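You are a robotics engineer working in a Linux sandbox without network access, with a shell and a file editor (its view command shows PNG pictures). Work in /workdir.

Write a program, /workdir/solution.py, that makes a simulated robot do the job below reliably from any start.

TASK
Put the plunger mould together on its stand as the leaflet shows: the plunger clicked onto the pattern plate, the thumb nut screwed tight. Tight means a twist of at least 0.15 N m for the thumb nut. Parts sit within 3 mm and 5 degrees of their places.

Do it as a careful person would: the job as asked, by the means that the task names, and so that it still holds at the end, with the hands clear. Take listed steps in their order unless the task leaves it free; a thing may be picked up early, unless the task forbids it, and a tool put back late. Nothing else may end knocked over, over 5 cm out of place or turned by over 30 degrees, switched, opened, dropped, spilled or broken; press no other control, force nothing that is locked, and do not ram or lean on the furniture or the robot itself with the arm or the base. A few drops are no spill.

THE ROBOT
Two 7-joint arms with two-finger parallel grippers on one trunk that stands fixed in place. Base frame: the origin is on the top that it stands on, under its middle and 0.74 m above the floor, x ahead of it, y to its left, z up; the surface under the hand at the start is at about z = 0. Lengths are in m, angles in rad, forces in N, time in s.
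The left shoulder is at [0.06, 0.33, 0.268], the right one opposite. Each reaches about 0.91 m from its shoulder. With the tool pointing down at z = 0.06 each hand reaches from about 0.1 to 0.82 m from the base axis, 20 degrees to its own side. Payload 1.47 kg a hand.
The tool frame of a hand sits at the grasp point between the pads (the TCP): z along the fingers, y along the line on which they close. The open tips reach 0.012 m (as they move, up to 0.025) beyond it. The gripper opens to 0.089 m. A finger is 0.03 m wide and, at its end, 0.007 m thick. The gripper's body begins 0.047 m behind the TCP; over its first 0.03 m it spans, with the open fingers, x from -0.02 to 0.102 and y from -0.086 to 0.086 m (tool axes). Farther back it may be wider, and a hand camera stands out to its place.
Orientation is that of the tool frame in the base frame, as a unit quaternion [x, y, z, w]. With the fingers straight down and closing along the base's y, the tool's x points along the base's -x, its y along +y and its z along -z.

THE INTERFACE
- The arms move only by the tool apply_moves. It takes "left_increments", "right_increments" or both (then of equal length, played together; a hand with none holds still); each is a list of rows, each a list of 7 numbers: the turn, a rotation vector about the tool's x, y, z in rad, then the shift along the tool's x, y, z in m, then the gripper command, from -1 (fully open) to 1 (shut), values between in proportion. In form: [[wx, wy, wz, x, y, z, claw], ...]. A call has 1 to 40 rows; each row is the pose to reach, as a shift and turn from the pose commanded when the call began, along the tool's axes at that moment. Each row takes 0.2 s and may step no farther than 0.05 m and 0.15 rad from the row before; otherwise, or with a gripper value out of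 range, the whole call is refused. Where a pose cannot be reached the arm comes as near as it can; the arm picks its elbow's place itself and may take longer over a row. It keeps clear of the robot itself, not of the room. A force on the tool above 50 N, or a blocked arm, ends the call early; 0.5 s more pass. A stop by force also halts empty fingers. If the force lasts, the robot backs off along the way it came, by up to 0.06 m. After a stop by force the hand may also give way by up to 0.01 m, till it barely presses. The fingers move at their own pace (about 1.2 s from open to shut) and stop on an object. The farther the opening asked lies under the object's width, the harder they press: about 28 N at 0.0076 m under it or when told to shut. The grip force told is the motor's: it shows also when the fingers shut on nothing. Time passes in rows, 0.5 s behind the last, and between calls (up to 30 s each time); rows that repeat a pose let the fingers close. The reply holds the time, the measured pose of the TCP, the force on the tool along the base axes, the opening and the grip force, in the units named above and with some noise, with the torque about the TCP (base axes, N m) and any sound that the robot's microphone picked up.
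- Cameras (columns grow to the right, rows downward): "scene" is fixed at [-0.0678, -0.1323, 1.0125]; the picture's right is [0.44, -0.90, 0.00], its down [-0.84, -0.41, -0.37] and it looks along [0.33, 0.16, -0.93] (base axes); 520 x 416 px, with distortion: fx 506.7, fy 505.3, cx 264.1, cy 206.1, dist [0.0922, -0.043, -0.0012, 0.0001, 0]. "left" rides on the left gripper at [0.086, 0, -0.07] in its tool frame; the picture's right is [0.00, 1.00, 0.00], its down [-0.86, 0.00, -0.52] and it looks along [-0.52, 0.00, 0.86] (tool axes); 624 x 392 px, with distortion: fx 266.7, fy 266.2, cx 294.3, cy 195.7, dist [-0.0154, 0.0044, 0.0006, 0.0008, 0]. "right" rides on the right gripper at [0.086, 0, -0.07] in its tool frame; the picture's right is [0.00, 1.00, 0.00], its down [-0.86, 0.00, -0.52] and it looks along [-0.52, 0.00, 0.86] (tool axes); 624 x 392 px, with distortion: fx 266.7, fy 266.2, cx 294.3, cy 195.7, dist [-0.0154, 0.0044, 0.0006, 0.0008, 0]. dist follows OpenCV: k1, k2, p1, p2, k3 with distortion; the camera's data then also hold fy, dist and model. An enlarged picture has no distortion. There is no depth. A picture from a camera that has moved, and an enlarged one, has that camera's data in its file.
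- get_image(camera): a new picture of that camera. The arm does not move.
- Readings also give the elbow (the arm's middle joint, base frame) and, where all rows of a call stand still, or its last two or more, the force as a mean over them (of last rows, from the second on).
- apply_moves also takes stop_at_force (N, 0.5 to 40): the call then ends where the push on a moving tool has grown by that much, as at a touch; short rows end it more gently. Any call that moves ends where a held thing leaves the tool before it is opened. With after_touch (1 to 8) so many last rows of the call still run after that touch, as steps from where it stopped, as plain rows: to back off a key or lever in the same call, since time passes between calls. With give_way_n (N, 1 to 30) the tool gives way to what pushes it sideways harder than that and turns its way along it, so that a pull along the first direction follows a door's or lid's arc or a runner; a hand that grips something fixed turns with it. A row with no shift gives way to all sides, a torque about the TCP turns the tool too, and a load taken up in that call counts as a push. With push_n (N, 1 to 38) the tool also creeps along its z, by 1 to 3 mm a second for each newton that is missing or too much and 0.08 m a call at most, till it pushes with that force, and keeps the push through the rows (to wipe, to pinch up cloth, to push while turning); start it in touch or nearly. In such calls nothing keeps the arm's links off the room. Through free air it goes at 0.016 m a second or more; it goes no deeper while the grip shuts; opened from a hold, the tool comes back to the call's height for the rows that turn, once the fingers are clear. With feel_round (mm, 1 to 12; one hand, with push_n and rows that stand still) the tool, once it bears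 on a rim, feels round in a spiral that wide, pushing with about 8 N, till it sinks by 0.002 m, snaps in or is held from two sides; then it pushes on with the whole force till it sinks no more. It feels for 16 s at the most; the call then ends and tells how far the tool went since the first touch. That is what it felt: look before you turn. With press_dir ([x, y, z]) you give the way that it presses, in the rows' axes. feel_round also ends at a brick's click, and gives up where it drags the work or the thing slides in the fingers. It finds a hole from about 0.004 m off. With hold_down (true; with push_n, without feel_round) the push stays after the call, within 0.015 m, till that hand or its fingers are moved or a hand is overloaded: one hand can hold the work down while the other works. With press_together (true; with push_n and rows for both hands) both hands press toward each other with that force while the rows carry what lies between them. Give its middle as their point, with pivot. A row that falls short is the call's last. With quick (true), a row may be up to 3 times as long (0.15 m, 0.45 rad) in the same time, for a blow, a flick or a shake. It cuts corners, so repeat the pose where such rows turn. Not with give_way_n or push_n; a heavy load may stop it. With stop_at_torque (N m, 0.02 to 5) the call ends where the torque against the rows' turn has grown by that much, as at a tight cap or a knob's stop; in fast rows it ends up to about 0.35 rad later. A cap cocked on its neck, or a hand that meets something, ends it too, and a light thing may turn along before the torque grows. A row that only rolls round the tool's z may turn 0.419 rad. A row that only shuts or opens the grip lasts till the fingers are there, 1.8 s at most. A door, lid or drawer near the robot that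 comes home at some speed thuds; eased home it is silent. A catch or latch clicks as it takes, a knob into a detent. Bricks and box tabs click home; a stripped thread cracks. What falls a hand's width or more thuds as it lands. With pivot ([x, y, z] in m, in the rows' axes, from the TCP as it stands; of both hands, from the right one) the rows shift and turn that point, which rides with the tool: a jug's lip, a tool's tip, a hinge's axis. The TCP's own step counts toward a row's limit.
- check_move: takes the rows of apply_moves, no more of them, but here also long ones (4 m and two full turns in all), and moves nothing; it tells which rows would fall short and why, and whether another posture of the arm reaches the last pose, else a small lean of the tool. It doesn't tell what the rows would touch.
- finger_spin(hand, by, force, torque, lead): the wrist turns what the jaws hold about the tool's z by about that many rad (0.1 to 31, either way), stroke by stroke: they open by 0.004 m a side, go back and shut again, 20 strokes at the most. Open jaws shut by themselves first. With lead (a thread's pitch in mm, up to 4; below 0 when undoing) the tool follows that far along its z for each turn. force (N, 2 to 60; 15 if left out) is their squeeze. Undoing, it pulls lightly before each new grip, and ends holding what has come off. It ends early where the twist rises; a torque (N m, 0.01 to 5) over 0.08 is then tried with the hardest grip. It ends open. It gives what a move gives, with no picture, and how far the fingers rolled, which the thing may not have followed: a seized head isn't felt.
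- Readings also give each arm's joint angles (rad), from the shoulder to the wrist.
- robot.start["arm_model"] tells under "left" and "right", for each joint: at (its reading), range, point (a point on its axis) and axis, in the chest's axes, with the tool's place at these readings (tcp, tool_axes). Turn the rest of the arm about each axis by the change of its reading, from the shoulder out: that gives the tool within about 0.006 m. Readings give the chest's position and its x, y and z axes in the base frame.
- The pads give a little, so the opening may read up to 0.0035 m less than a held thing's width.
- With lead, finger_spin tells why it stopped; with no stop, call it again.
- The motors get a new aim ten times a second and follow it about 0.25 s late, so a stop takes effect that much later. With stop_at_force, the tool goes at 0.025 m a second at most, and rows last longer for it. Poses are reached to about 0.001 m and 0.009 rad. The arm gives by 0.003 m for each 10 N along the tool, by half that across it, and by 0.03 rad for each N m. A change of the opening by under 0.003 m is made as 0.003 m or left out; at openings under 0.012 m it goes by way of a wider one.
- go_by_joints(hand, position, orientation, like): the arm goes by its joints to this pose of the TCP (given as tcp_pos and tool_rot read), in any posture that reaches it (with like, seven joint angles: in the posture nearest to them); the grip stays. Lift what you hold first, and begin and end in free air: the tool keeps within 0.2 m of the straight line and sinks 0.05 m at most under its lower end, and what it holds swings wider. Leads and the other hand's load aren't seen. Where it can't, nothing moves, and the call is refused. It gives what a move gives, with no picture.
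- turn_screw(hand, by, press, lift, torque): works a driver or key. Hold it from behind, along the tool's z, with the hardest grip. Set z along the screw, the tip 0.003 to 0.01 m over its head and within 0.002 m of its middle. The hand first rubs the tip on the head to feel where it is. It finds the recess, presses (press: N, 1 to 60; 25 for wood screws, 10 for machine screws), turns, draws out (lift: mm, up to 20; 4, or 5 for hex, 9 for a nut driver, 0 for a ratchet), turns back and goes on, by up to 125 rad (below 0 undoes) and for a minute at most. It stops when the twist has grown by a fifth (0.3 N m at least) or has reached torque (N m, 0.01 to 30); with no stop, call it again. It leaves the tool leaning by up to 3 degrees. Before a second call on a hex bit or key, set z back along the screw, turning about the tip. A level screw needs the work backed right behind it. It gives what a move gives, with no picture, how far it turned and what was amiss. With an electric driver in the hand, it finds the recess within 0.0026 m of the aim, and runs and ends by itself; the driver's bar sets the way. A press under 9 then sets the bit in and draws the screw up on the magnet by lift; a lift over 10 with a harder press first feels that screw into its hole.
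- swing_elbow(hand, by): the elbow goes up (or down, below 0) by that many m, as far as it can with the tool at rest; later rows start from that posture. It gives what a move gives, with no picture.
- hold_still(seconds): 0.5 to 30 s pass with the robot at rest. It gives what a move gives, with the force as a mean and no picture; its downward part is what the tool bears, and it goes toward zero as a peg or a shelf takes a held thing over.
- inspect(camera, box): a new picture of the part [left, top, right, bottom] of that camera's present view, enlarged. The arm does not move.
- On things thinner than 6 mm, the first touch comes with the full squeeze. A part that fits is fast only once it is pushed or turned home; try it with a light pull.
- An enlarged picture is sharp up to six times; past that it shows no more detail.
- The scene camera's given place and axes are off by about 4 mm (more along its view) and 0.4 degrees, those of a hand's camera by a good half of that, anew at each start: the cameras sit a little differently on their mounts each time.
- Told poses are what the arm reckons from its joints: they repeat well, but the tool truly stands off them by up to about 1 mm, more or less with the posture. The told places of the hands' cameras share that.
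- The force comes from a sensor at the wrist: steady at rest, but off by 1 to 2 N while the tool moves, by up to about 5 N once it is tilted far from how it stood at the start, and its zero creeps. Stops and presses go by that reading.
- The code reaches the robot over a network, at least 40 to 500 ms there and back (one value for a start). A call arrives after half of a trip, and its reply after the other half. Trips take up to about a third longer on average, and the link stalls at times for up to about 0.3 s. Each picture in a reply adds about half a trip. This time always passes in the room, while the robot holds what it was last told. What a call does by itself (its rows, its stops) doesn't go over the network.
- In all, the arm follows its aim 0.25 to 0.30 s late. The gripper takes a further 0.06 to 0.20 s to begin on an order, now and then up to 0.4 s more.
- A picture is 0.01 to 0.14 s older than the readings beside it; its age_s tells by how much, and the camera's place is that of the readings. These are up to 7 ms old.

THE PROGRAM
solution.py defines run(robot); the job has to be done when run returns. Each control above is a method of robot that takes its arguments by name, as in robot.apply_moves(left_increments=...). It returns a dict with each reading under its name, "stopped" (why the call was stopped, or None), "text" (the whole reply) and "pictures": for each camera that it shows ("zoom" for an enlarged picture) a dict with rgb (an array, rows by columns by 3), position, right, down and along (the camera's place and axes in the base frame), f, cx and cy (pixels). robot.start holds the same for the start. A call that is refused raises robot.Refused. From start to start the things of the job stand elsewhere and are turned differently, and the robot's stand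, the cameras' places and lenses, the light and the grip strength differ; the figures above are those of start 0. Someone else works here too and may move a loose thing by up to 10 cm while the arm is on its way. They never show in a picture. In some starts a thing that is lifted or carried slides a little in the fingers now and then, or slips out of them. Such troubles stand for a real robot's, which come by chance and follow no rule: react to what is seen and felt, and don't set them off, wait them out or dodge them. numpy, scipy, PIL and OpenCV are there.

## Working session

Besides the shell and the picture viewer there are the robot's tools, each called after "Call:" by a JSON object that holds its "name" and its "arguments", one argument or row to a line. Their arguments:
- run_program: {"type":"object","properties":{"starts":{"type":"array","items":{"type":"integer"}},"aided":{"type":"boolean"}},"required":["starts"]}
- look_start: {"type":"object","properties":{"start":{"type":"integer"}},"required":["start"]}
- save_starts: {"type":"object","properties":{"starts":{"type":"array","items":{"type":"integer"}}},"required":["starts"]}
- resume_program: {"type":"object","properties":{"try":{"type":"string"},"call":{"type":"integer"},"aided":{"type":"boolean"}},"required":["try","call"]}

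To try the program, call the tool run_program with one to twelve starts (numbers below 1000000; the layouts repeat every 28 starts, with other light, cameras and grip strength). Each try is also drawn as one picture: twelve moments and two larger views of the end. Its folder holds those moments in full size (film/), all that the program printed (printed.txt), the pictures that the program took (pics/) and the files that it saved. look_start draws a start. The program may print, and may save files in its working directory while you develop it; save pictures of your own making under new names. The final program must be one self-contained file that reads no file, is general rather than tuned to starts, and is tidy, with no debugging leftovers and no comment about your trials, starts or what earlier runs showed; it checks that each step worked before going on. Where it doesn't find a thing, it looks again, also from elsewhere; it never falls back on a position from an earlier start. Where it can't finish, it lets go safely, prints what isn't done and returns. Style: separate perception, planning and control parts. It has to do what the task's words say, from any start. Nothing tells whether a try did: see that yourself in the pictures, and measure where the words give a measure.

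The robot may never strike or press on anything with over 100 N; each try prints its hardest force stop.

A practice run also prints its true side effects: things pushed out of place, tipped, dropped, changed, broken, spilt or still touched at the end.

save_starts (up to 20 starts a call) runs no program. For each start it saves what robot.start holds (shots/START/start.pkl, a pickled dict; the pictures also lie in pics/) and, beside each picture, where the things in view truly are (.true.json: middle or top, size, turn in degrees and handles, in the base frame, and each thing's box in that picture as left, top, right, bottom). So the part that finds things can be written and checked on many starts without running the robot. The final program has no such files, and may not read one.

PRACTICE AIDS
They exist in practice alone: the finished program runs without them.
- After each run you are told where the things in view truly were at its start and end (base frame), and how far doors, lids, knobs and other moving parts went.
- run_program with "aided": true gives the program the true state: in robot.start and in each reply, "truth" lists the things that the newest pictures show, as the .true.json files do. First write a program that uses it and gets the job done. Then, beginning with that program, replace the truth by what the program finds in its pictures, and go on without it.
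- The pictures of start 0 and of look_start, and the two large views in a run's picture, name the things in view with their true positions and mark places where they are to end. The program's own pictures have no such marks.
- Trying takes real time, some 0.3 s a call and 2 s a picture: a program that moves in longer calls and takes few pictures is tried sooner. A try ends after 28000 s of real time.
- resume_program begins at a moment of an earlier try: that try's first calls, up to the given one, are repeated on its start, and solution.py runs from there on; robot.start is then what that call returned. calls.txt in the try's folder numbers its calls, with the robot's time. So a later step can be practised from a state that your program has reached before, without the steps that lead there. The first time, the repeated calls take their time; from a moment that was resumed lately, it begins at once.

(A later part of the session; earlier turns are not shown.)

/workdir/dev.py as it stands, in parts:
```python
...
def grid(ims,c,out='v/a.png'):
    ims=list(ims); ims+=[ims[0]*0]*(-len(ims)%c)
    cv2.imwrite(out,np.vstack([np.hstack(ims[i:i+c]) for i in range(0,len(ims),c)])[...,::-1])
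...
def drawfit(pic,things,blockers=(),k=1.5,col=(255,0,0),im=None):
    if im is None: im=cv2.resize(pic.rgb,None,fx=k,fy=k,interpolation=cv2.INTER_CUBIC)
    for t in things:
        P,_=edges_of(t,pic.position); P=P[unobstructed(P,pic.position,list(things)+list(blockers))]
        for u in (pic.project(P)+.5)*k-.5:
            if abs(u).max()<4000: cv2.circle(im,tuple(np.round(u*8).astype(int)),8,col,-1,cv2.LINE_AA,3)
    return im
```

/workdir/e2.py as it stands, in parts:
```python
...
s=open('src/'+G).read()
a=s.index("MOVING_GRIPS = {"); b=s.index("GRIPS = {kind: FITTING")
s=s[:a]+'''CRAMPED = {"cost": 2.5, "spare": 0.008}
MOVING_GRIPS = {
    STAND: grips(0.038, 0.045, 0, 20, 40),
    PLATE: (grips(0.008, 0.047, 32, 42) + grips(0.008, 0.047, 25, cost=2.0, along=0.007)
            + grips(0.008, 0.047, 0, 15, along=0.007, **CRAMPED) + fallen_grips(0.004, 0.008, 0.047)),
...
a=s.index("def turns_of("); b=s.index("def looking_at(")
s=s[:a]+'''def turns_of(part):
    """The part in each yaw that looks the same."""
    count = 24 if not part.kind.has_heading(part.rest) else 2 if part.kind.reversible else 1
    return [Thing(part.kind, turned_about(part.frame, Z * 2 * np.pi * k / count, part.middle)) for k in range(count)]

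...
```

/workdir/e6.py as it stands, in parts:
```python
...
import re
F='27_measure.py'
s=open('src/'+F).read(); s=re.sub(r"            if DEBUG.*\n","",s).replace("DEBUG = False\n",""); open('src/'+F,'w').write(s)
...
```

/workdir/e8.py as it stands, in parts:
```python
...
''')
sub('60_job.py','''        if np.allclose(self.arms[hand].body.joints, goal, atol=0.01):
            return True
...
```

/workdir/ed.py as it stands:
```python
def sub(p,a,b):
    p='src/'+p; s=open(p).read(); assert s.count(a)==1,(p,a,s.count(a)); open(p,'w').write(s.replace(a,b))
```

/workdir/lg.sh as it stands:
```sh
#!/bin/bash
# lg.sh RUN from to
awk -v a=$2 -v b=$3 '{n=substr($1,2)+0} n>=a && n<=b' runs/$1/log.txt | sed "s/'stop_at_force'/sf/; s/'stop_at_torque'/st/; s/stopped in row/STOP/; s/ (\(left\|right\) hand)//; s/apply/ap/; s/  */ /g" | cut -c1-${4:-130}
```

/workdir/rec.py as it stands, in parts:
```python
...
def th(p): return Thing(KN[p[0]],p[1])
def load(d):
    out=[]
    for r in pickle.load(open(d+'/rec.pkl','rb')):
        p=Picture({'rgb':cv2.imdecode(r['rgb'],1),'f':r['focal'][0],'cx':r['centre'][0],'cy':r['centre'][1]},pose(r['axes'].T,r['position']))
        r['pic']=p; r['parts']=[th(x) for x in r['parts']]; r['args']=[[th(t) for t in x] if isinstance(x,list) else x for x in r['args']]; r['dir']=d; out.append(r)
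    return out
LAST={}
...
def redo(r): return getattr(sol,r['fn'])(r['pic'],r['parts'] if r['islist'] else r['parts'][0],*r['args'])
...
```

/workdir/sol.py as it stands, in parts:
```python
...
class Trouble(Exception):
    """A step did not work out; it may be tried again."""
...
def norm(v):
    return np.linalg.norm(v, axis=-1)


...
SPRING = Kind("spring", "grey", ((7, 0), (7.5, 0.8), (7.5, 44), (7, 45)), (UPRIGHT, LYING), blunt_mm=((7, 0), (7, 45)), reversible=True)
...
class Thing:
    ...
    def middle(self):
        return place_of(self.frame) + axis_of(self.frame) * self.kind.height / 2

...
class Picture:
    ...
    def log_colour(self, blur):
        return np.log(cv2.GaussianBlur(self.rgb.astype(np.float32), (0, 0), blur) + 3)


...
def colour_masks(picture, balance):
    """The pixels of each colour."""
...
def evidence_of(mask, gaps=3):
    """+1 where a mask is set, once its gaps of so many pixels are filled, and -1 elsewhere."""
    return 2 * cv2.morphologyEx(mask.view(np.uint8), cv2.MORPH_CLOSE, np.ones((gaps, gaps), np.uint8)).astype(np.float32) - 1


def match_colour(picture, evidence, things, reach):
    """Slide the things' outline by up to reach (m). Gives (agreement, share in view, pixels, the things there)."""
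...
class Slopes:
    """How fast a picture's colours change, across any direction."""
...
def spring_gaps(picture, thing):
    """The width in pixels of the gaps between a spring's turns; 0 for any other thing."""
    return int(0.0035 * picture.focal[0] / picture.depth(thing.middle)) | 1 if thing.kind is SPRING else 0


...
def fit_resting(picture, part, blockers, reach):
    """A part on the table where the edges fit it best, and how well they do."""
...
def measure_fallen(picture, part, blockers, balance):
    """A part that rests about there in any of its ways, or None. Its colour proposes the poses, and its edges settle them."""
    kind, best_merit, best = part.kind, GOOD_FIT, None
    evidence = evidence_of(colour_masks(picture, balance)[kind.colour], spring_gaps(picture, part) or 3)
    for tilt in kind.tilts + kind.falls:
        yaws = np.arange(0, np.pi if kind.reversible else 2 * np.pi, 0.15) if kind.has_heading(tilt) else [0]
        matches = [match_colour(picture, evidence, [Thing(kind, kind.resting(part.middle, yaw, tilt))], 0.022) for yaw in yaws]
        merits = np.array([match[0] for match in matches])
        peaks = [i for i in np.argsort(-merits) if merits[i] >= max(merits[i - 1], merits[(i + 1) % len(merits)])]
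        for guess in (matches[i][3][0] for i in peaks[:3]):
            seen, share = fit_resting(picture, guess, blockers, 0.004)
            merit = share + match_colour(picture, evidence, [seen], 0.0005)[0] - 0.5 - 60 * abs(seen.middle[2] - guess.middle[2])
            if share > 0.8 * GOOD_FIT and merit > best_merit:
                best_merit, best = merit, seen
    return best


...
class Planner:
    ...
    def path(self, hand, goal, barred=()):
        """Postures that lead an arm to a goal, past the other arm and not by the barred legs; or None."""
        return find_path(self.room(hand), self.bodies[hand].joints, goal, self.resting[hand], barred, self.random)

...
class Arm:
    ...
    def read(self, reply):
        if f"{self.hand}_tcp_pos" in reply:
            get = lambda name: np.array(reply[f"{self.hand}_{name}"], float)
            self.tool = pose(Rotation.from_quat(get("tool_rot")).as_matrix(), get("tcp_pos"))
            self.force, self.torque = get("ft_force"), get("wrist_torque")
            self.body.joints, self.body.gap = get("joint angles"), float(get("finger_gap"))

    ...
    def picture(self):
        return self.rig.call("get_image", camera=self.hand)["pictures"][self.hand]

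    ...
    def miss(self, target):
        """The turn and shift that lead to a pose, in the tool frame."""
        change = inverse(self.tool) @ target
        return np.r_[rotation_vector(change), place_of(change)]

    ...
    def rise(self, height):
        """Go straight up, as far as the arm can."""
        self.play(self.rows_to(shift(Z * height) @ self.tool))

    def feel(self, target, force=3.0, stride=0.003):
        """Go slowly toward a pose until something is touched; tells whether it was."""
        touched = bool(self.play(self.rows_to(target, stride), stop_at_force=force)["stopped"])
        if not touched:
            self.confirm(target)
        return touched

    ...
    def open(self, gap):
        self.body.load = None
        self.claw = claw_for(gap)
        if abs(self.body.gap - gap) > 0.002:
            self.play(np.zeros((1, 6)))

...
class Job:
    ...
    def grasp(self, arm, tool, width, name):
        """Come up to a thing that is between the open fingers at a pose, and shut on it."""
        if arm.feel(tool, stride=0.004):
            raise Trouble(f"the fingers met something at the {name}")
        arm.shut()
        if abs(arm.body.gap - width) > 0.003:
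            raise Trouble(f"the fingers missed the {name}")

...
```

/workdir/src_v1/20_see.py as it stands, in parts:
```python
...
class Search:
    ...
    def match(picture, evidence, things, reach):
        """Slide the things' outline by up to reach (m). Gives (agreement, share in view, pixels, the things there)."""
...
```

```bash
cd /workdir && cat rec.py; cat t_fal.py; grep -A7 "496 1023" runs/044_start117/log.txt | cut -c1-150; ./lg.sh 044_start112 244 258 120
```

```text
from dev import *
import sol,glob
KN={k.name:k for k in list(NAMES)+[SHANK]}; KN['finger']=finger_blocks(np.eye(4),.05)[0].kind
def th(p): return Thing(KN[p[0]],p[1])
def load(d):
    out=[]
    for r in pickle.load(open(d+'/rec.pkl','rb')):
        p=Picture({'rgb':cv2.imdecode(r['rgb'],1),'f':r['focal'][0],'cx':r['centre'][0],'cy':r['centre'][1]},pose(r['axes'].T,r['position']))
        r['pic']=p; r['parts']=[th(x) for x in r['parts']]; r['args']=[[th(t) for t in x] if isinstance(x,list) else x for x in r['args']]; r['dir']=d; out.append(r)
    return out
LAST={}
_m=sol.measure
def m(*a):
    r=_m(*a); LAST.update(motion=r[0],share=r[1],things=a[1],blockers=a[2]); return r
sol.measure=m
def redo(r): return getattr(sol,r['fn'])(r['pic'],r['parts'] if r['islist'] else r['parts'][0],*r['args'])
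def show(r,k=.62):
    redo(r); im=drawfit(r['pic'],[t.moved(LAST['motion']) for t in LAST['things']],LAST['blockers'],k=k)
    cv2.putText(im,f"{r['dir'][5:]} {r['n']} {r['fn'][8:]} {LAST['share']:.2f}",(3,12),0,.45,(255,255,0),1); return im
if __name__=='__main__':
    R=[r for d in sys.argv[3].split(',') for dd in sorted(glob.glob('runs/'+d)) for r in load(dd)]
    for f in sys.argv[4:]: R=[r for r in R if any(x in f"{r['fn']} {r['parts'][-1].kind.name} #{r['n']}#" for x in f.split('|'))]
    grid([show(r,float(sys.argv[2])) for r in R[:24]],int(sys.argv[1]))
from rec import *
import time,sys
runs=sorted(d for p in sys.argv[1].split(',') for d in glob.glob('runs/'+p)); runs=runs[int(sys.argv[2])::int(sys.argv[3])]
seenk=set(); n=0; t0=time.time()
for d in runs:
    for r in load(d):
        if r['fn']!='measure_fallen': continue
        k=r['parts'][0].kind; T=r['truth'].get(NAMES[k])
        if not T: continue
        key=(d,k.name,tuple(np.round(T['centre'],2)))
        if sum(x==key for x in seenk if 0) or (key,3) in seenk: continue
        seenk.add((key,1+max([c for kk,c in seenk if kk==key],default=0)))
        out=redo(r); n+=1
        tt=T['tilt']
        if k.reversible: tt=min(tt,180-tt)
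        if out is None: print(d[5:],r['n'],k.name,'NONE',tt); continue
        e=(out.middle-T['centre'])*1000; ot=np.degrees(out.tilt)
        if norm(e)>3.5 or abs(ot-tt)>8: print(d[5:],r['n'],k.name,e.round(1),round(ot),tt)
print(n,'cases',round(time.time()-t0),'s')
[496 1023] STOCK
[497 1027] l go_by 0  p [ 294.3 -136.2  189.5] F [-0.2  0.4 -0.6] T [-9. -1.  0.] g 88.9 dq 0.01
[498 1029] l go_by 0  p [ 147.9 -146.1  101.6] F [ 0.2  0.3 -0.3] T [-7.  3. -1.] g 88.9 dq 0.05
[500 1031] fallen spring share 0.33 moved [-0.5 -1.1 -1.2] tilt 89.9 err [-0.   0.  -1.7] truetilt 90
[500 1031] PLAN spring 90 left -65 2.9 2.5 [220.    0.   22.5]
[501 1040] r go_by 0  p [ 366.2 -587.2  319.6] F [0.4 0.3 0.4] T [-11.   5.  -1.] g 88.9 dq 0.10
[502 1042] l apply 1  p [ 148.  -146.1  101.5] F [ 0.   0.3 -0.1] T [-7.  1.  0.] g 31.3
[503 1045] l go_by 0  p [ 127.4 -145.7   95.2] F [ 0.   0.1 -0.4] T [-4.  0.  0.] g 31.3 dq 0.01
[244 477] fallen plunger share 0.57 moved [-0.7 2.1 -0.5] tilt 101.7 err [ 0.4 0.1 -0.5] truetilt 102
[244 477] colour plunger 0.94
[244 477] PLAN plunger 102 right 47 1.2 2.4 [240. 80. 55.]
[245 487] r ap 1 p [186. 190.9 148.6] F [-0.4 -0.5 0.1] T [ 8. -6. -1.] g 25.7
[246 490] r go_by 0 p [184.3 154.9 65.5] F [-0.1 -0.5 0. ] T [ 8. -1. -3.] g 25.7 dq 0.01
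[247 492] r go_by 0 p [185.1 154.7 90.4] F [-0.1 -0.4 0. ] T [ 6. -1. -5.] g 25.7 dq 0.02
[248 494] r go_by 0 p [254.5 152.7 228.4] F [-0.2 -0.3 0. ] T [ 3. 0. -4.] g 25.7 dq 0.01
[249 495] r go_by 0 p [254.1 153.6 87.7] F [-0.4 -0.5 0.1] T [ 5. -4. -8.] g 25.7 dq 0.01
[251 497] resting plunger share 0.84 moved [-0.8 0.3 0. ] tilt 101.7 err [-0.5 0.4 -0.5] truetilt 102
[251 497] colour plunger 0.94
[252 499] r ap 5 p [179.2 202.4 68. ] F [-0.2 -0.7 0.3] T [ 5. -5. -8.] g 25.7
[253 502] r ap 10 {sf: 3.0} p [179. 204.2 28.5] F [-0.1 -0.7 0.1] T [ 7. -1. -8.] g 25.7
[254 503] r ap 1 p [178.9 203.1 28.5] F [-0.3 -0.7 0.2] T [ 6. -3. -8.] g 10.0
[255 504] r ap 2 p [179.3 203.3 68.1] F [-0.1 -0.5 -0.6] T [ 6. 0. -7.] g 10.0
[256 506] r ap 5 p [253.8 152.6 87.3] F [-0.2 -0.4 -0.5] T [ 5. 0. -6.] g 10.0
[256 506] TROUBLE the right arm finds no way to the plunger
[257 508] r go_by 0 p [304.7 55. 89.4] F [-0.4 -0.4 -0.3] T [ 3. -4. -8.] g 10.0 dq 0.01
```

```bash
cd /workdir && cat > q6.py <<'E'
from rec import *
R=[r for r in load('runs/044_start117')+load('runs/044_start120') if r['fn']=='measure_fallen' and r['parts'][0].kind is SPRING]
ims=[]
for r in R[:6]:
    T=r['truth'].get('coil spring'); print(r['dir'],r['n'],r['parts'][0].middle,np.degrees(r['parts'][0].tilt),T and (T['centre'],T['tilt'],T['yaw']))
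    ims.append(cv2.resize(drawfit(r['pic'],r['parts'],k=.6),(380,300)))
grid(ims,3)
E
python q6.py
```

```text
runs/044_start117 415 [ 0.127 -0.182  0.008] 89.99999999999999 ([0.127, -0.182, 0.008], 90, 33.0)
runs/044_start117 444 [ 0.127 -0.18   0.008] 89.99999999999999 ([0.127, -0.182, 0.008], 90, 33.0)
runs/044_start117 474 [ 0.127 -0.182  0.008] 89.99999999999999 ([0.127, -0.182, 0.008], 90, 33.0)
runs/044_start117 500 [ 0.127 -0.181  0.008] 89.99999999999999 ([0.127, -0.182, 0.008], 90, 33.0)
runs/044_start120 268 [0.198 0.204 0.008] 89.99999999999999 ([0.198, 0.203, 0.008], 90, 141.0)
runs/044_start120 295 [0.198 0.204 0.008] 89.99999999999999 ([0.198, 0.203, 0.008], 90, 141.0)
```

View /workdir/v/a.png

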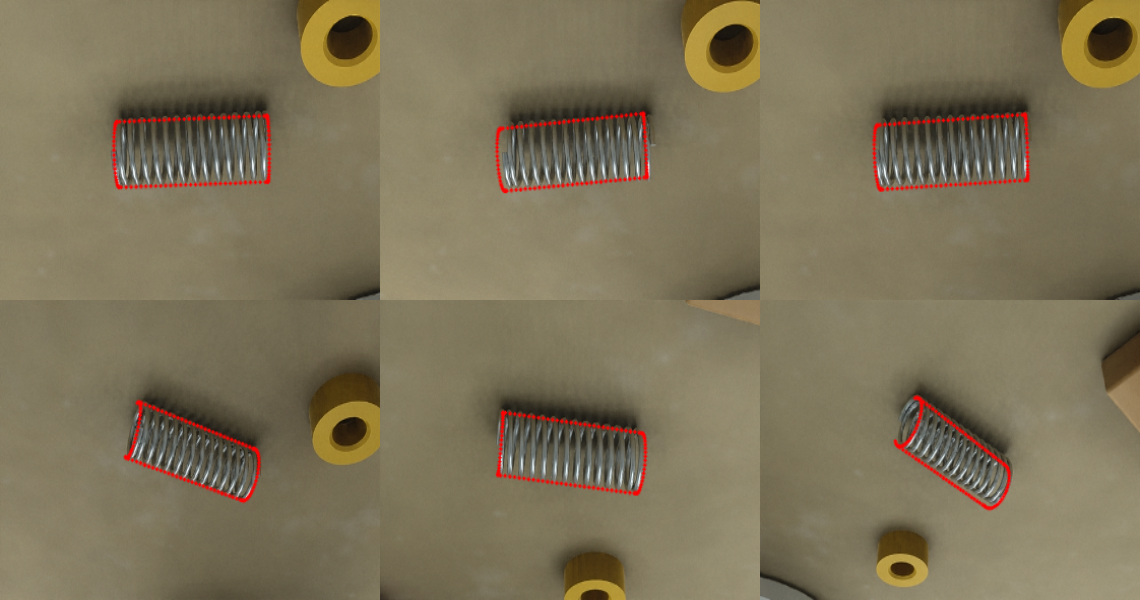

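```bash
cd /workdir && cat > q7.py <<'E'
from rec import *
R=[r for d in sorted(glob.glob('runs/04[0-4]_*')) if glob.glob(d+'/rec.pkl') for r in load(d) if r['fn'] in('measure_fallen','measure_resting') and r['parts'][0].kind is SPRING and r['truth'].get('coil spring',{}).get('tilt',0)>45 and r['truth']['coil spring']['tilt']<135]
pickle.dump([{**r,'parts':[(t.kind.name,t.frame) for t in r['parts']],'args':[[(t.kind.name,t.frame) for t in x] if isinstance(x,list) else x for x in r['args']]} for r in R],open('springs.pkl','wb'))
for r in R:
    T=r['truth']['coil spring']; part=r['parts'][0]; pic=r['pic']
    seen,share=fit_resting(pic,part,r['args'][0],.013 if r['fn']=='measure_resting' else .004)
    m=''
    if r['fn']=='measure_fallen':
        ev=evidence_of(colour_masks(pic,r['args'][1])['grey'],spring_gaps(pic,part)); m='col %.2f'%match_colour(pic,ev,[seen],.0005)[0]+' '+str(redo(r) is not None)
    print(r['dir'][5:],r['n'],r['fn'][8:12],'%.2f'%share,((seen.middle-T['centre'])*1000).round(1),spring_gaps(pic,part),m)
E
python q7.py
```

```text
040_start101 339 fall 0.60 [ 1.1 -0.3 -2. ] 19 col 0.55 True
040_start101 343 rest 0.53 [-0.4  0.2 -1.3] 19 
040_start104 353 fall 0.73 [ 0.1 -0.7 -1.4] 15 col 0.79 True
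040_start104 381 fall 0.79 [ 0.4 -0.3 -1.8] 15 col 0.79 True
040_start104 407 fall 0.75 [ 0.6 -0.2 -1.7] 17 col 0.77 True
040_start104 435 fall 0.78 [ 0.7 -0.4 -1.5] 19 col 0.83 True
040_start104 462 fall 0.76 [ 0.7 -0.2 -1.5] 21 col 0.82 True
040_start104 494 fall 0.76 [ 0.6 -0.4 -1.4] 19 col 0.82 True
040_start104 522 fall 0.68 [ 0.4 -0.3 -1.6] 15 col 0.84 True
040_start104 550 fall 0.71 [ 0.5 -0.6 -1.2] 15 col 0.84 True
040_start104 577 fall 0.66 [ 0.6 -1.4 -0.8] 15 col 0.84 True
040_start104 609 fall 0.73 [ 0.1  0.  -1.3] 17 col 0.78 True
040_start104 639 fall 0.73 [ 0.1  0.1 -1.5] 17 col 0.76 True
040_start104 666 fall 0.74 [-0.2  0.2 -1.2] 15 col 0.77 True
040_start104 695 fall 0.81 [ 0.   0.4 -1.3] 15 col 0.79 True
040_start104 725 fall 0.73 [-0.   0.2 -1.4] 15 col 0.77 True
040_start104 756 fall 0.72 [-0.   0.3 -1.5] 17 col 0.76 True
040_start106 198 fall 0.70 [-1.  -2.  -2.2] 17 col 0.89 True
040_start106 203 rest 0.69 [-0.9  1.4 -2. ] 19 
040_start110 340 fall 0.67 [-1.  -0.5 -0.7] 17 col 0.82 True
040_start110 369 fall 0.64 [-1.4 -0.6 -1. ] 17 col 0.86 True
040_start110 399 fall 0.50 [-0.4  0.4 -1.8] 19 col 0.80 True
040_start110 425 fall 0.54 [-0.5  0.6 -1.8] 19 col 0.82 True
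040_start110 453 fall 0.52 [-0.1  1.1 -2.2] 19 col 0.84 True
040_start110 481 fall 0.56 [ 0.1  1.  -2.2] 19 col 0.82 True
040_start110 511 fall 0.71 [-0.9  2.9 -1.9] 15 col 0.75 True
040_start110 542 fall 0.69 [-2.2  1.8 -2.6] 15 col 0.86 True
040_start110 572 fall 0.70 [ 0.3  0.4 -2.4] 15 col 0.84 True
040_start110 606 fall 0.76 [-0.8  3.  -1.4] 15 col 0.74 True
040_start98 364 fall 0.74 [ 2.2  0.5 -1.4] 13 col 0.76 True
040_start98 369 rest 0.65 [-0.1  3.3 -1.8] 19 
040_start99 202 fall 0.76 [-0.4 -0.4 -1.5] 19 col 0.84 True
040_start99 206 rest 0.68 [ 4.6  0.1 -0.5] 29 
040_start99 238 fall 0.61 [ 1.  -1.1 -2.5] 21 col 0.34 False
040_start99 267 fall 0.57 [ 2.8 -2.3 -1.7] 21 col 0.27 True
040_start99 292 fall 0.54 [ 4.1  1.4 -0.8] 17 col 0.48 True
040_start99 301 rest 0.68 [-1.  -0.4 -1.6] 17 
040_start99 339 fall 0.53 [ 2.4  1.6 -1.1] 13 col 0.71 True
040_start99 345 rest 0.44 [ 5.2  6.2 13.7] 21 
040_start99 371 fall 0.73 [-0.8 -0.7 -0.4] 13 col 0.86 True
040_start99 389 fall 0.48 [ 0.2  1.2 -0.9] 13 col 0.79 True
040_start99 397 rest 0.58 [-1.   3.6 -3.2] 19 
044_start114 240 fall 0.69 [ 1.4  0.4 -1.3] 17 col 0.76 True
044_start114 250 rest 0.61 [-0.   1.1 -2.4] 17 
044_start115 257 rest 0.65 [-1.  -0.6 -0.1] 17 
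044_start115 293 fall 0.74 [-0.6 -0.  -1. ] 15 col 0.84 True
044_start115 300 rest 0.55 [ 0.2 -1.  -0.8] 19 
044_start116 242 fall 0.76 [-1.7 -1.6 -1. ] 17 col 0.91 True
044_start116 249 rest 0.64 [-1.2  1.  -1.3] 19 
044_start117 415 fall 0.69 [ 3.3  2.6 -2.6] 19 col 0.28 False
044_start117 444 fall 0.62 [ 3.6  3.  -2.2] 19 col 0.28 False
044_start117 474 fall 0.60 [ 3.   2.4 -2.6] 19 col 0.29 False
044_start117 500 fall 0.79 [ 0.1 -0.1 -1.7] 17 col 0.88 True
044_start117 507 rest 0.69 [ 0.3 -0.6 -1.9] 19 
044_start118 194 fall 0.63 [ 2.2 -1.6 -2.7] 19 col 0.31 True
044_start118 201 rest 0.66 [-0.1 -3.6 -2.4] 19 
044_start120 268 fall 0.52 [ 3.4 -1.4 -1.6] 19 col 0.44 False
044_start120 295 fall 0.73 [-0.2  0.4 -1.7] 15 col 0.84 True
044_start120 305 rest 0.63 [-0.8 -0.9 -2.6] 17 
044_start121 278 fall 0.69 [-0.6  0.8 -1.4] 13 col 0.83 True
044_start121 287 rest 0.59 [-1.4  0.6 -2. ] 19 
044_start123 304 fall 0.70 [ 0.9  0.1 -0.9] 17 col 0.76 True
044_start123 308 rest 0.62 [ 0.4  0.2 -2.8] 29 
044_start123 326 rest 0.63 [-2.  -0.8 -1.9] 19 
```

```bash
cd /workdir && cat > q8.py <<'E'
from rec import *
import os
if not os.path.exists('springs2.pkl'):
    R=[r for d in sorted(glob.glob('runs/04[0-4]_*')) if glob.glob(d+'/rec.pkl') for r in load(d) if r['parts'][0].kind is SPRING and 'coil spring' in r['truth'] and not(r['fn']=='measure_fallen' and d[-3:] in('104','110') and r['n']>400)]
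    pickle.dump([{**r,'parts':[(t.kind.name,t.frame) for t in r['parts']],'args':[[(t.kind.name,t.frame) for t in x] if isinstance(x,list) else x for x in r['args']]} for r in R],open('springs2.pkl','wb'))
R=pickle.load(open('springs2.pkl','rb'))
for r in R: r['parts']=[th(x) for x in r['parts']]; r['args']=[[th(t) for t in x] if isinstance(x,list) else x for x in r['args']]
def mk(wl,wr,wc):
    def init(self,picture,gaps=0):
        self.picture=picture
        colour, extra = picture.log_colour(0.9), []
        disc = cv2.getStructuringElement(cv2.MORPH_ELLIPSE, (gaps, gaps))
        filled, worn = (cv2.morphologyEx(colour, way, disc) for way in (cv2.MORPH_CLOSE, cv2.MORPH_OPEN))
        rough = cv2.morphologyEx(np.minimum((filled - worn).mean(-1), 0.35), cv2.MORPH_CLOSE, disc)
        c2=picture.log_colour(1.5); blue=cv2.morphologyEx(c2[...,2]-c2[...,0],cv2.MORPH_CLOSE,disc)
        colour=cv2.GaussianBlur(filled,(0,0),.7)
        channels = np.dstack([wl*colour.mean(-1), wl*(colour[..., 2] - colour[..., 1]), wr*cv2.GaussianBlur(rough,(0,0),1), wc*cv2.GaussianBlur(blue,(0,0),1)])
        self.down, self.right = (np.ascontiguousarray(slope) for slope in np.gradient(channels, axis=(0, 1)))
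    return init
orig=sol.Slopes.__init__
for name in eval(sys.argv[1]):
    sol.Slopes.__init__=orig if name is None else mk(*name); out={}
    for r in R:
        T=r['truth']['coil spring']; part=r['parts'][0]
        if r['fn']=='measure_height':
            seen=redo(r); key='height'; share=LAST['share']; seen=seen or part
        else: seen,share=fit_resting(r['pic'],part,r['args'][0],.013); key='lying' if 45<T['tilt']<135 else 'standing'
        out.setdefault(key,[]).append((norm((seen.middle-T['centre'])[:2])*1000,share))
    print(name,*[f"| {k} {len(v)} err {np.median(np.array(v)[:,0]):.1f} {np.quantile(np.array(v)[:,0],.9):.1f} {np.array(v)[:,0].max():.1f} share {np.median(np.array(v)[:,1]):.2f} {np.quantile(np.array(v)[:,1],.1):.2f} {np.array(v)[:,1].min():.2f}" for k,v in sorted(out.items())],flush=True)
E
export OMP_NUM_THREADS=1 OPENBLAS_NUM_THREADS=1; python q8.py "[None]"; python q8.py "[(0,0,1.5),(.3,.3,1.5),(0,.3,2)]" & python q8.py "[(.3,0,1.5),(.5,.5,2),(1,1,2)]"; wait
```

```text
None | height 33 err 2.6 3.7 4.1 share 0.75 0.67 0.59 | lying 44 err 1.5 4.3 8.1 share 0.65 0.53 0.44 | standing 66 err 0.8 1.6 1.9 share 0.80 0.67 0.54
(0, 0, 1.5) | height 33 err 0.8 1.6 2.8 share 0.35 0.18 0.15 | lying 44 err 1.3 2.9 3.5 share 0.43 0.33 0.18 | standing 66 err 0.8 2.2 2.8 share 0.81 0.69 0.46
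(0.3, 0, 1.5) | height 33 err 1.3 2.4 2.6 share 0.54 0.41 0.38 | lying 44 err 1.3 2.9 3.6 share 0.49 0.37 0.15 | standing 66 err 0.8 2.2 2.8 share 0.84 0.77 0.49
(0.3, 0.3, 1.5) | height 33 err 2.2 3.2 3.4 share 0.68 0.48 0.46 | lying 44 err 1.3 2.8 3.6 share 0.53 0.41 0.16 | standing 66 err 0.8 2.2 2.7 share 0.87 0.77 0.50
(0.5, 0.5, 2) | height 33 err 2.4 3.5 3.7 share 0.73 0.57 0.54 | lying 44 err 1.4 3.0 4.1 share 0.57 0.43 0.21 | standing 66 err 0.9 2.1 2.6 share 0.88 0.79 0.46
(1, 1, 2) | height 33 err 2.6 3.6 4.1 share 0.76 0.69 0.61 | lying 44 err 1.7 4.0 7.5 share 0.62 0.46 0.29 | standing 66 err 0.8 1.8 2.3 share 0.86 0.76 0.59
(0, 0.3, 2) | height 33 err 1.7 2.7 3.0 share 0.61 0.45 0.41 | lying 44 err 1.4 3.0 5.1 share 0.46 0.37 0.15 | standing 66 err 0.8 2.2 2.8 share 0.84 0.73 0.48
```

```bash
cd /workdir && python - <<'E'
from ed import sub
sub('27_measure.py','''            merit = share + match_colour(picture, evidence, [seen], 0.0005)[0] - 0.5 - 60 * abs(seen.middle[2] - guess.middle[2])
''','''            agreement = match_colour(picture, evidence, [seen], 0.004 if kind is SPRING else 0.0005)[0]
            merit = share + agreement - 0.5 - 60 * abs(seen.middle[2] - guess.middle[2])
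''')
sub('60_job.py','''        if arm.feel(tool, stride=0.004):
            raise Trouble(f"the fingers met something at the {name}")
''','''        if arm.feel(tool, stride=0.004):
            if norm(arm.miss(tool)[3:]) > 0.002:
                raise Trouble(f"the fingers met something at the {name}")
            arm.rise(0.001)     # the fingertips have just reached the table
''')
E
python build.py; export OMP_NUM_THREADS=1 OPENBLAS_NUM_THREADS=1; python t_fal.py "044_*" 0 2 & python t_fal.py "044_*" 1 2; wait; which black autopep8 yapf ruff flake8 pyflakes pylint; awk 'length>120' sol.py | wc -l; awk 'length>130' sol.py | wc -l; awk 'length>140' sol.py | wc -l
```

```text
044_start117 415 spring [ 2.3  2.3 -2.8] 90 90
044_start117 444 spring [ 3.   2.8 -2.1] 90 90
044_start117 474 spring [ 2.9  2.6 -2.6] 90 90
33 cases 46 s
044_start118 194 spring [-3.2 -0.9 -2.2] 90 90
044_start120 268 spring [ 3.4 -1.4 -1.6] 90 90
44 cases 63 s
84
26
6which: no black in (/usr/local/sbin:/usr/local/bin:/usr/sbin:/usr/bin:/sbin:/bin)
which: no autopep8 in (/usr/local/sbin:/usr/local/bin:/usr/sbin:/usr/bin:/sbin:/bin)
which: no yapf in (/usr/local/sbin:/usr/local/bin:/usr/sbin:/usr/bin:/sbin:/bin)
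which: no ruff in (/usr/local/sbin:/usr/local/bin:/usr/sbin:/usr/bin:/sbin:/bin)
which: no flake8 in (/usr/local/sbin:/usr/local/bin:/usr/sbin:/usr/bin:/sbin:/bin)
which: no pyflakes in (/usr/local/sbin:/usr/local/bin:/usr/sbin:/usr/bin:/sbin:/bin)
which: no pylint in (/usr/local/sbin:/usr/local/bin:/usr/sbin:/usr/bin:/sbin:/bin)
```

```bash
cd /workdir && cp -r src src_v3 && python - <<'E'
import ast,re,glob
src=open('sol.py').read(); t=ast.parse(src)
names=[]
for n in ast.walk(t):
    if isinstance(n,(ast.FunctionDef,ast.ClassDef)): names.append(n.name)
for n in t.body:
    if isinstance(n,ast.Assign): names+=[x.id for tg in n.targets for x in ast.walk(tg) if isinstance(x,ast.Name)]
print('unused',[n for n in set(names) if len(re.findall(r'\b'+n+r'\b',src))<2])
for f in ast.walk(t):
    if isinstance(f,ast.FunctionDef):
        st={x.id for x in ast.walk(f) if isinstance(x,ast.Name) and isinstance(x.ctx,ast.Store)}|{a.arg for a in f.args.args}
        ld={x.id for x in ast.walk(f) if isinstance(x,ast.Name) and isinstance(x.ctx,ast.Load)}
        u=st-ld-{'_','self'}
        if u: print(f.name,u)
at=set(re.findall(r'self\.(\w+)',src)); print([a for a in at if len(re.findall(r'\b'+a+r'\b',src))<2])
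print('lambda assigns',[l.strip()[:50] for l in src.split('\n') if re.match(r'\s*\w+ = lambda',l)])
print('no doc',[f.name for f in ast.walk(t) if isinstance(f,(ast.FunctionDef,ast.ClassDef)) and not ast.get_docstring(f) and f.end_lineno-f.lineno>7])
E
for f in src/*.py; do awk -v f=$(basename $f) 'length>120{print f":"NR": "$0}' $f; done | cut -c1-200 | sed 's/:  */: /' | wc
```

```text
unused ['run', 'segment_distance']
explain {'blind'}
[]
lambda assigns ['face = lambda side, share: (share * EASEL[1, 0], s', 'merit = lambda found: found[0] * np.sqrt(found[1])', 'get = lambda name: np.array(reply[f"{self.hand}_{n']
no doc ['Job', 'run', '__init__', 'call', 'take', 'put_down', 'put_on']
     84    1534   11592
```

```bash
cd /workdir && cat > wrapit.py <<'E'
import tokenize,io,glob,ast,sys
W=120
def once(src,skip):
    lines=src.split('\n'); stack=[]; prev=None; cand={}; open_at_end={}
    for t in tokenize.generate_tokens(io.StringIO(src).readline):
        r,c=t.start
        if t.type in(tokenize.NL,tokenize.NEWLINE): open_at_end[r]=list(stack); prev=None; continue
        if t.type==getattr(tokenize,'FSTRING_START',-1): stack.append(('f',r,c))
        if stack and prev and prev.end[0]==r and not any(s[0]=='f' for s in stack[:len(stack)-(t.type==getattr(tokenize,'FSTRING_START',-1))]):
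            st=[s for s in stack if s[0]!='f']
            pen={'for':0,'if':1,'and':1,'or':1,'else':3,'+':2,'-':3,'|':2,'&':2,'@':4,'*':5}.get(t.string) if c>prev.end[1] else None
            if prev.string==',' : pen=1 if pen is None else min(pen,1)
            if pen is not None and st and t.type!=tokenize.COMMENT: cand.setdefault(r,[]).append((c,len(st),pen,st[-1][2]+1,st[-1][1]))
        if t.type==getattr(tokenize,'FSTRING_END',-1): stack.pop()
        if t.type==tokenize.OP and t.string in'([{': stack.append((t.string,r,c))
        if t.type==tokenize.OP and t.string in')]}': stack.pop()
        if t.type not in(tokenize.INDENT,tokenize.DEDENT): prev=t
    for r,l in enumerate(lines,1):
        if len(l)>W and l not in skip:
            opts=[]
            for c,d,pen,ind,br in cand.get(r,[]):
                if lines[br-1].rstrip()[-1] in '([{' and len(lines[br-1].rstrip())==ind: ind=len(l)-len(l.lstrip())
                a,b=l[:c].rstrip(),' '*ind+l[c:]
                if len(a)<=W and len(b)<=W and ind<70 and not any(s[1]==r and s[2]>=c for s in open_at_end.get(r,[])): opts.append((d*4+pen+(abs(len(a)-100))/25+(len(b.strip())<14)*2,a,b))
            if not opts: skip.add(l); continue
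            _,a,b=min(opts); lines[r-1:r]=[a,b]; return '\n'.join(lines)
for f in sorted(glob.glob('src/*.py')):
    src=o=open(f).read(); skip=set()
    while (n:=once(src,skip)): src=n
    assert ast.dump(ast.parse(src))==ast.dump(ast.parse(o)); open(f,'w').write(src)
    for l in src.split('\n'):
        if len(l)>W: print(f[4:6],l)
E
python wrapit.py
```

```text
20     """The things by their kind, where the views show them or else as known. The riders sit on the stand, in its frame."""
25         """Gaps up to so many pixels wide, as between a spring's turns, are filled in, and count as a colour of their own."""
27     """A part that rests about there in any of its ways, or None. Its colour proposes the poses, and its edges settle them."""
35     """The shortest route from node 0 to node 1, whose edges are tried only as they are needed, with corners cut; or None."""
40     """Grips that turn a low part by a right angle to a tilt (degrees); the hand leans less while its camera is underneath."""
40 STROKE = np.pi / 2      # how far the wrist rolls at a time to turn the nut, or at most to match the handle to its square
40     cost = cost + 3 * ((1 - worst) ** 2).sum(0) + 3 * (worst[2] < 0.16) + 0.15 * np.abs(trail[:, -1, 4]) + 0.3 * (np.abs(trail[:, -1, 5]) < 0.25)
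40         """The best site for each way (hand, grip), or each given one, that can take a part: (grip, site), the easiest first."""
40         """The best way to put a part down elsewhere with a tilt, counting what it costs to go on from there: (cost, way)."""
40         That is onto the mould if a hand can do that easily; else nearer to upright, to where the next move is easy; else
40         """The sites of the hand that holds the handle and of the one that turns the nut; the handle may turn for them."""
40         """A way to set the empty stand a little aside, unturned, if that makes the work much easier: (grip, site, shift)."""
50         """Go by the joints through postures, in short legs. Gives the leg (start, end) that the robot refuses, if any."""
```

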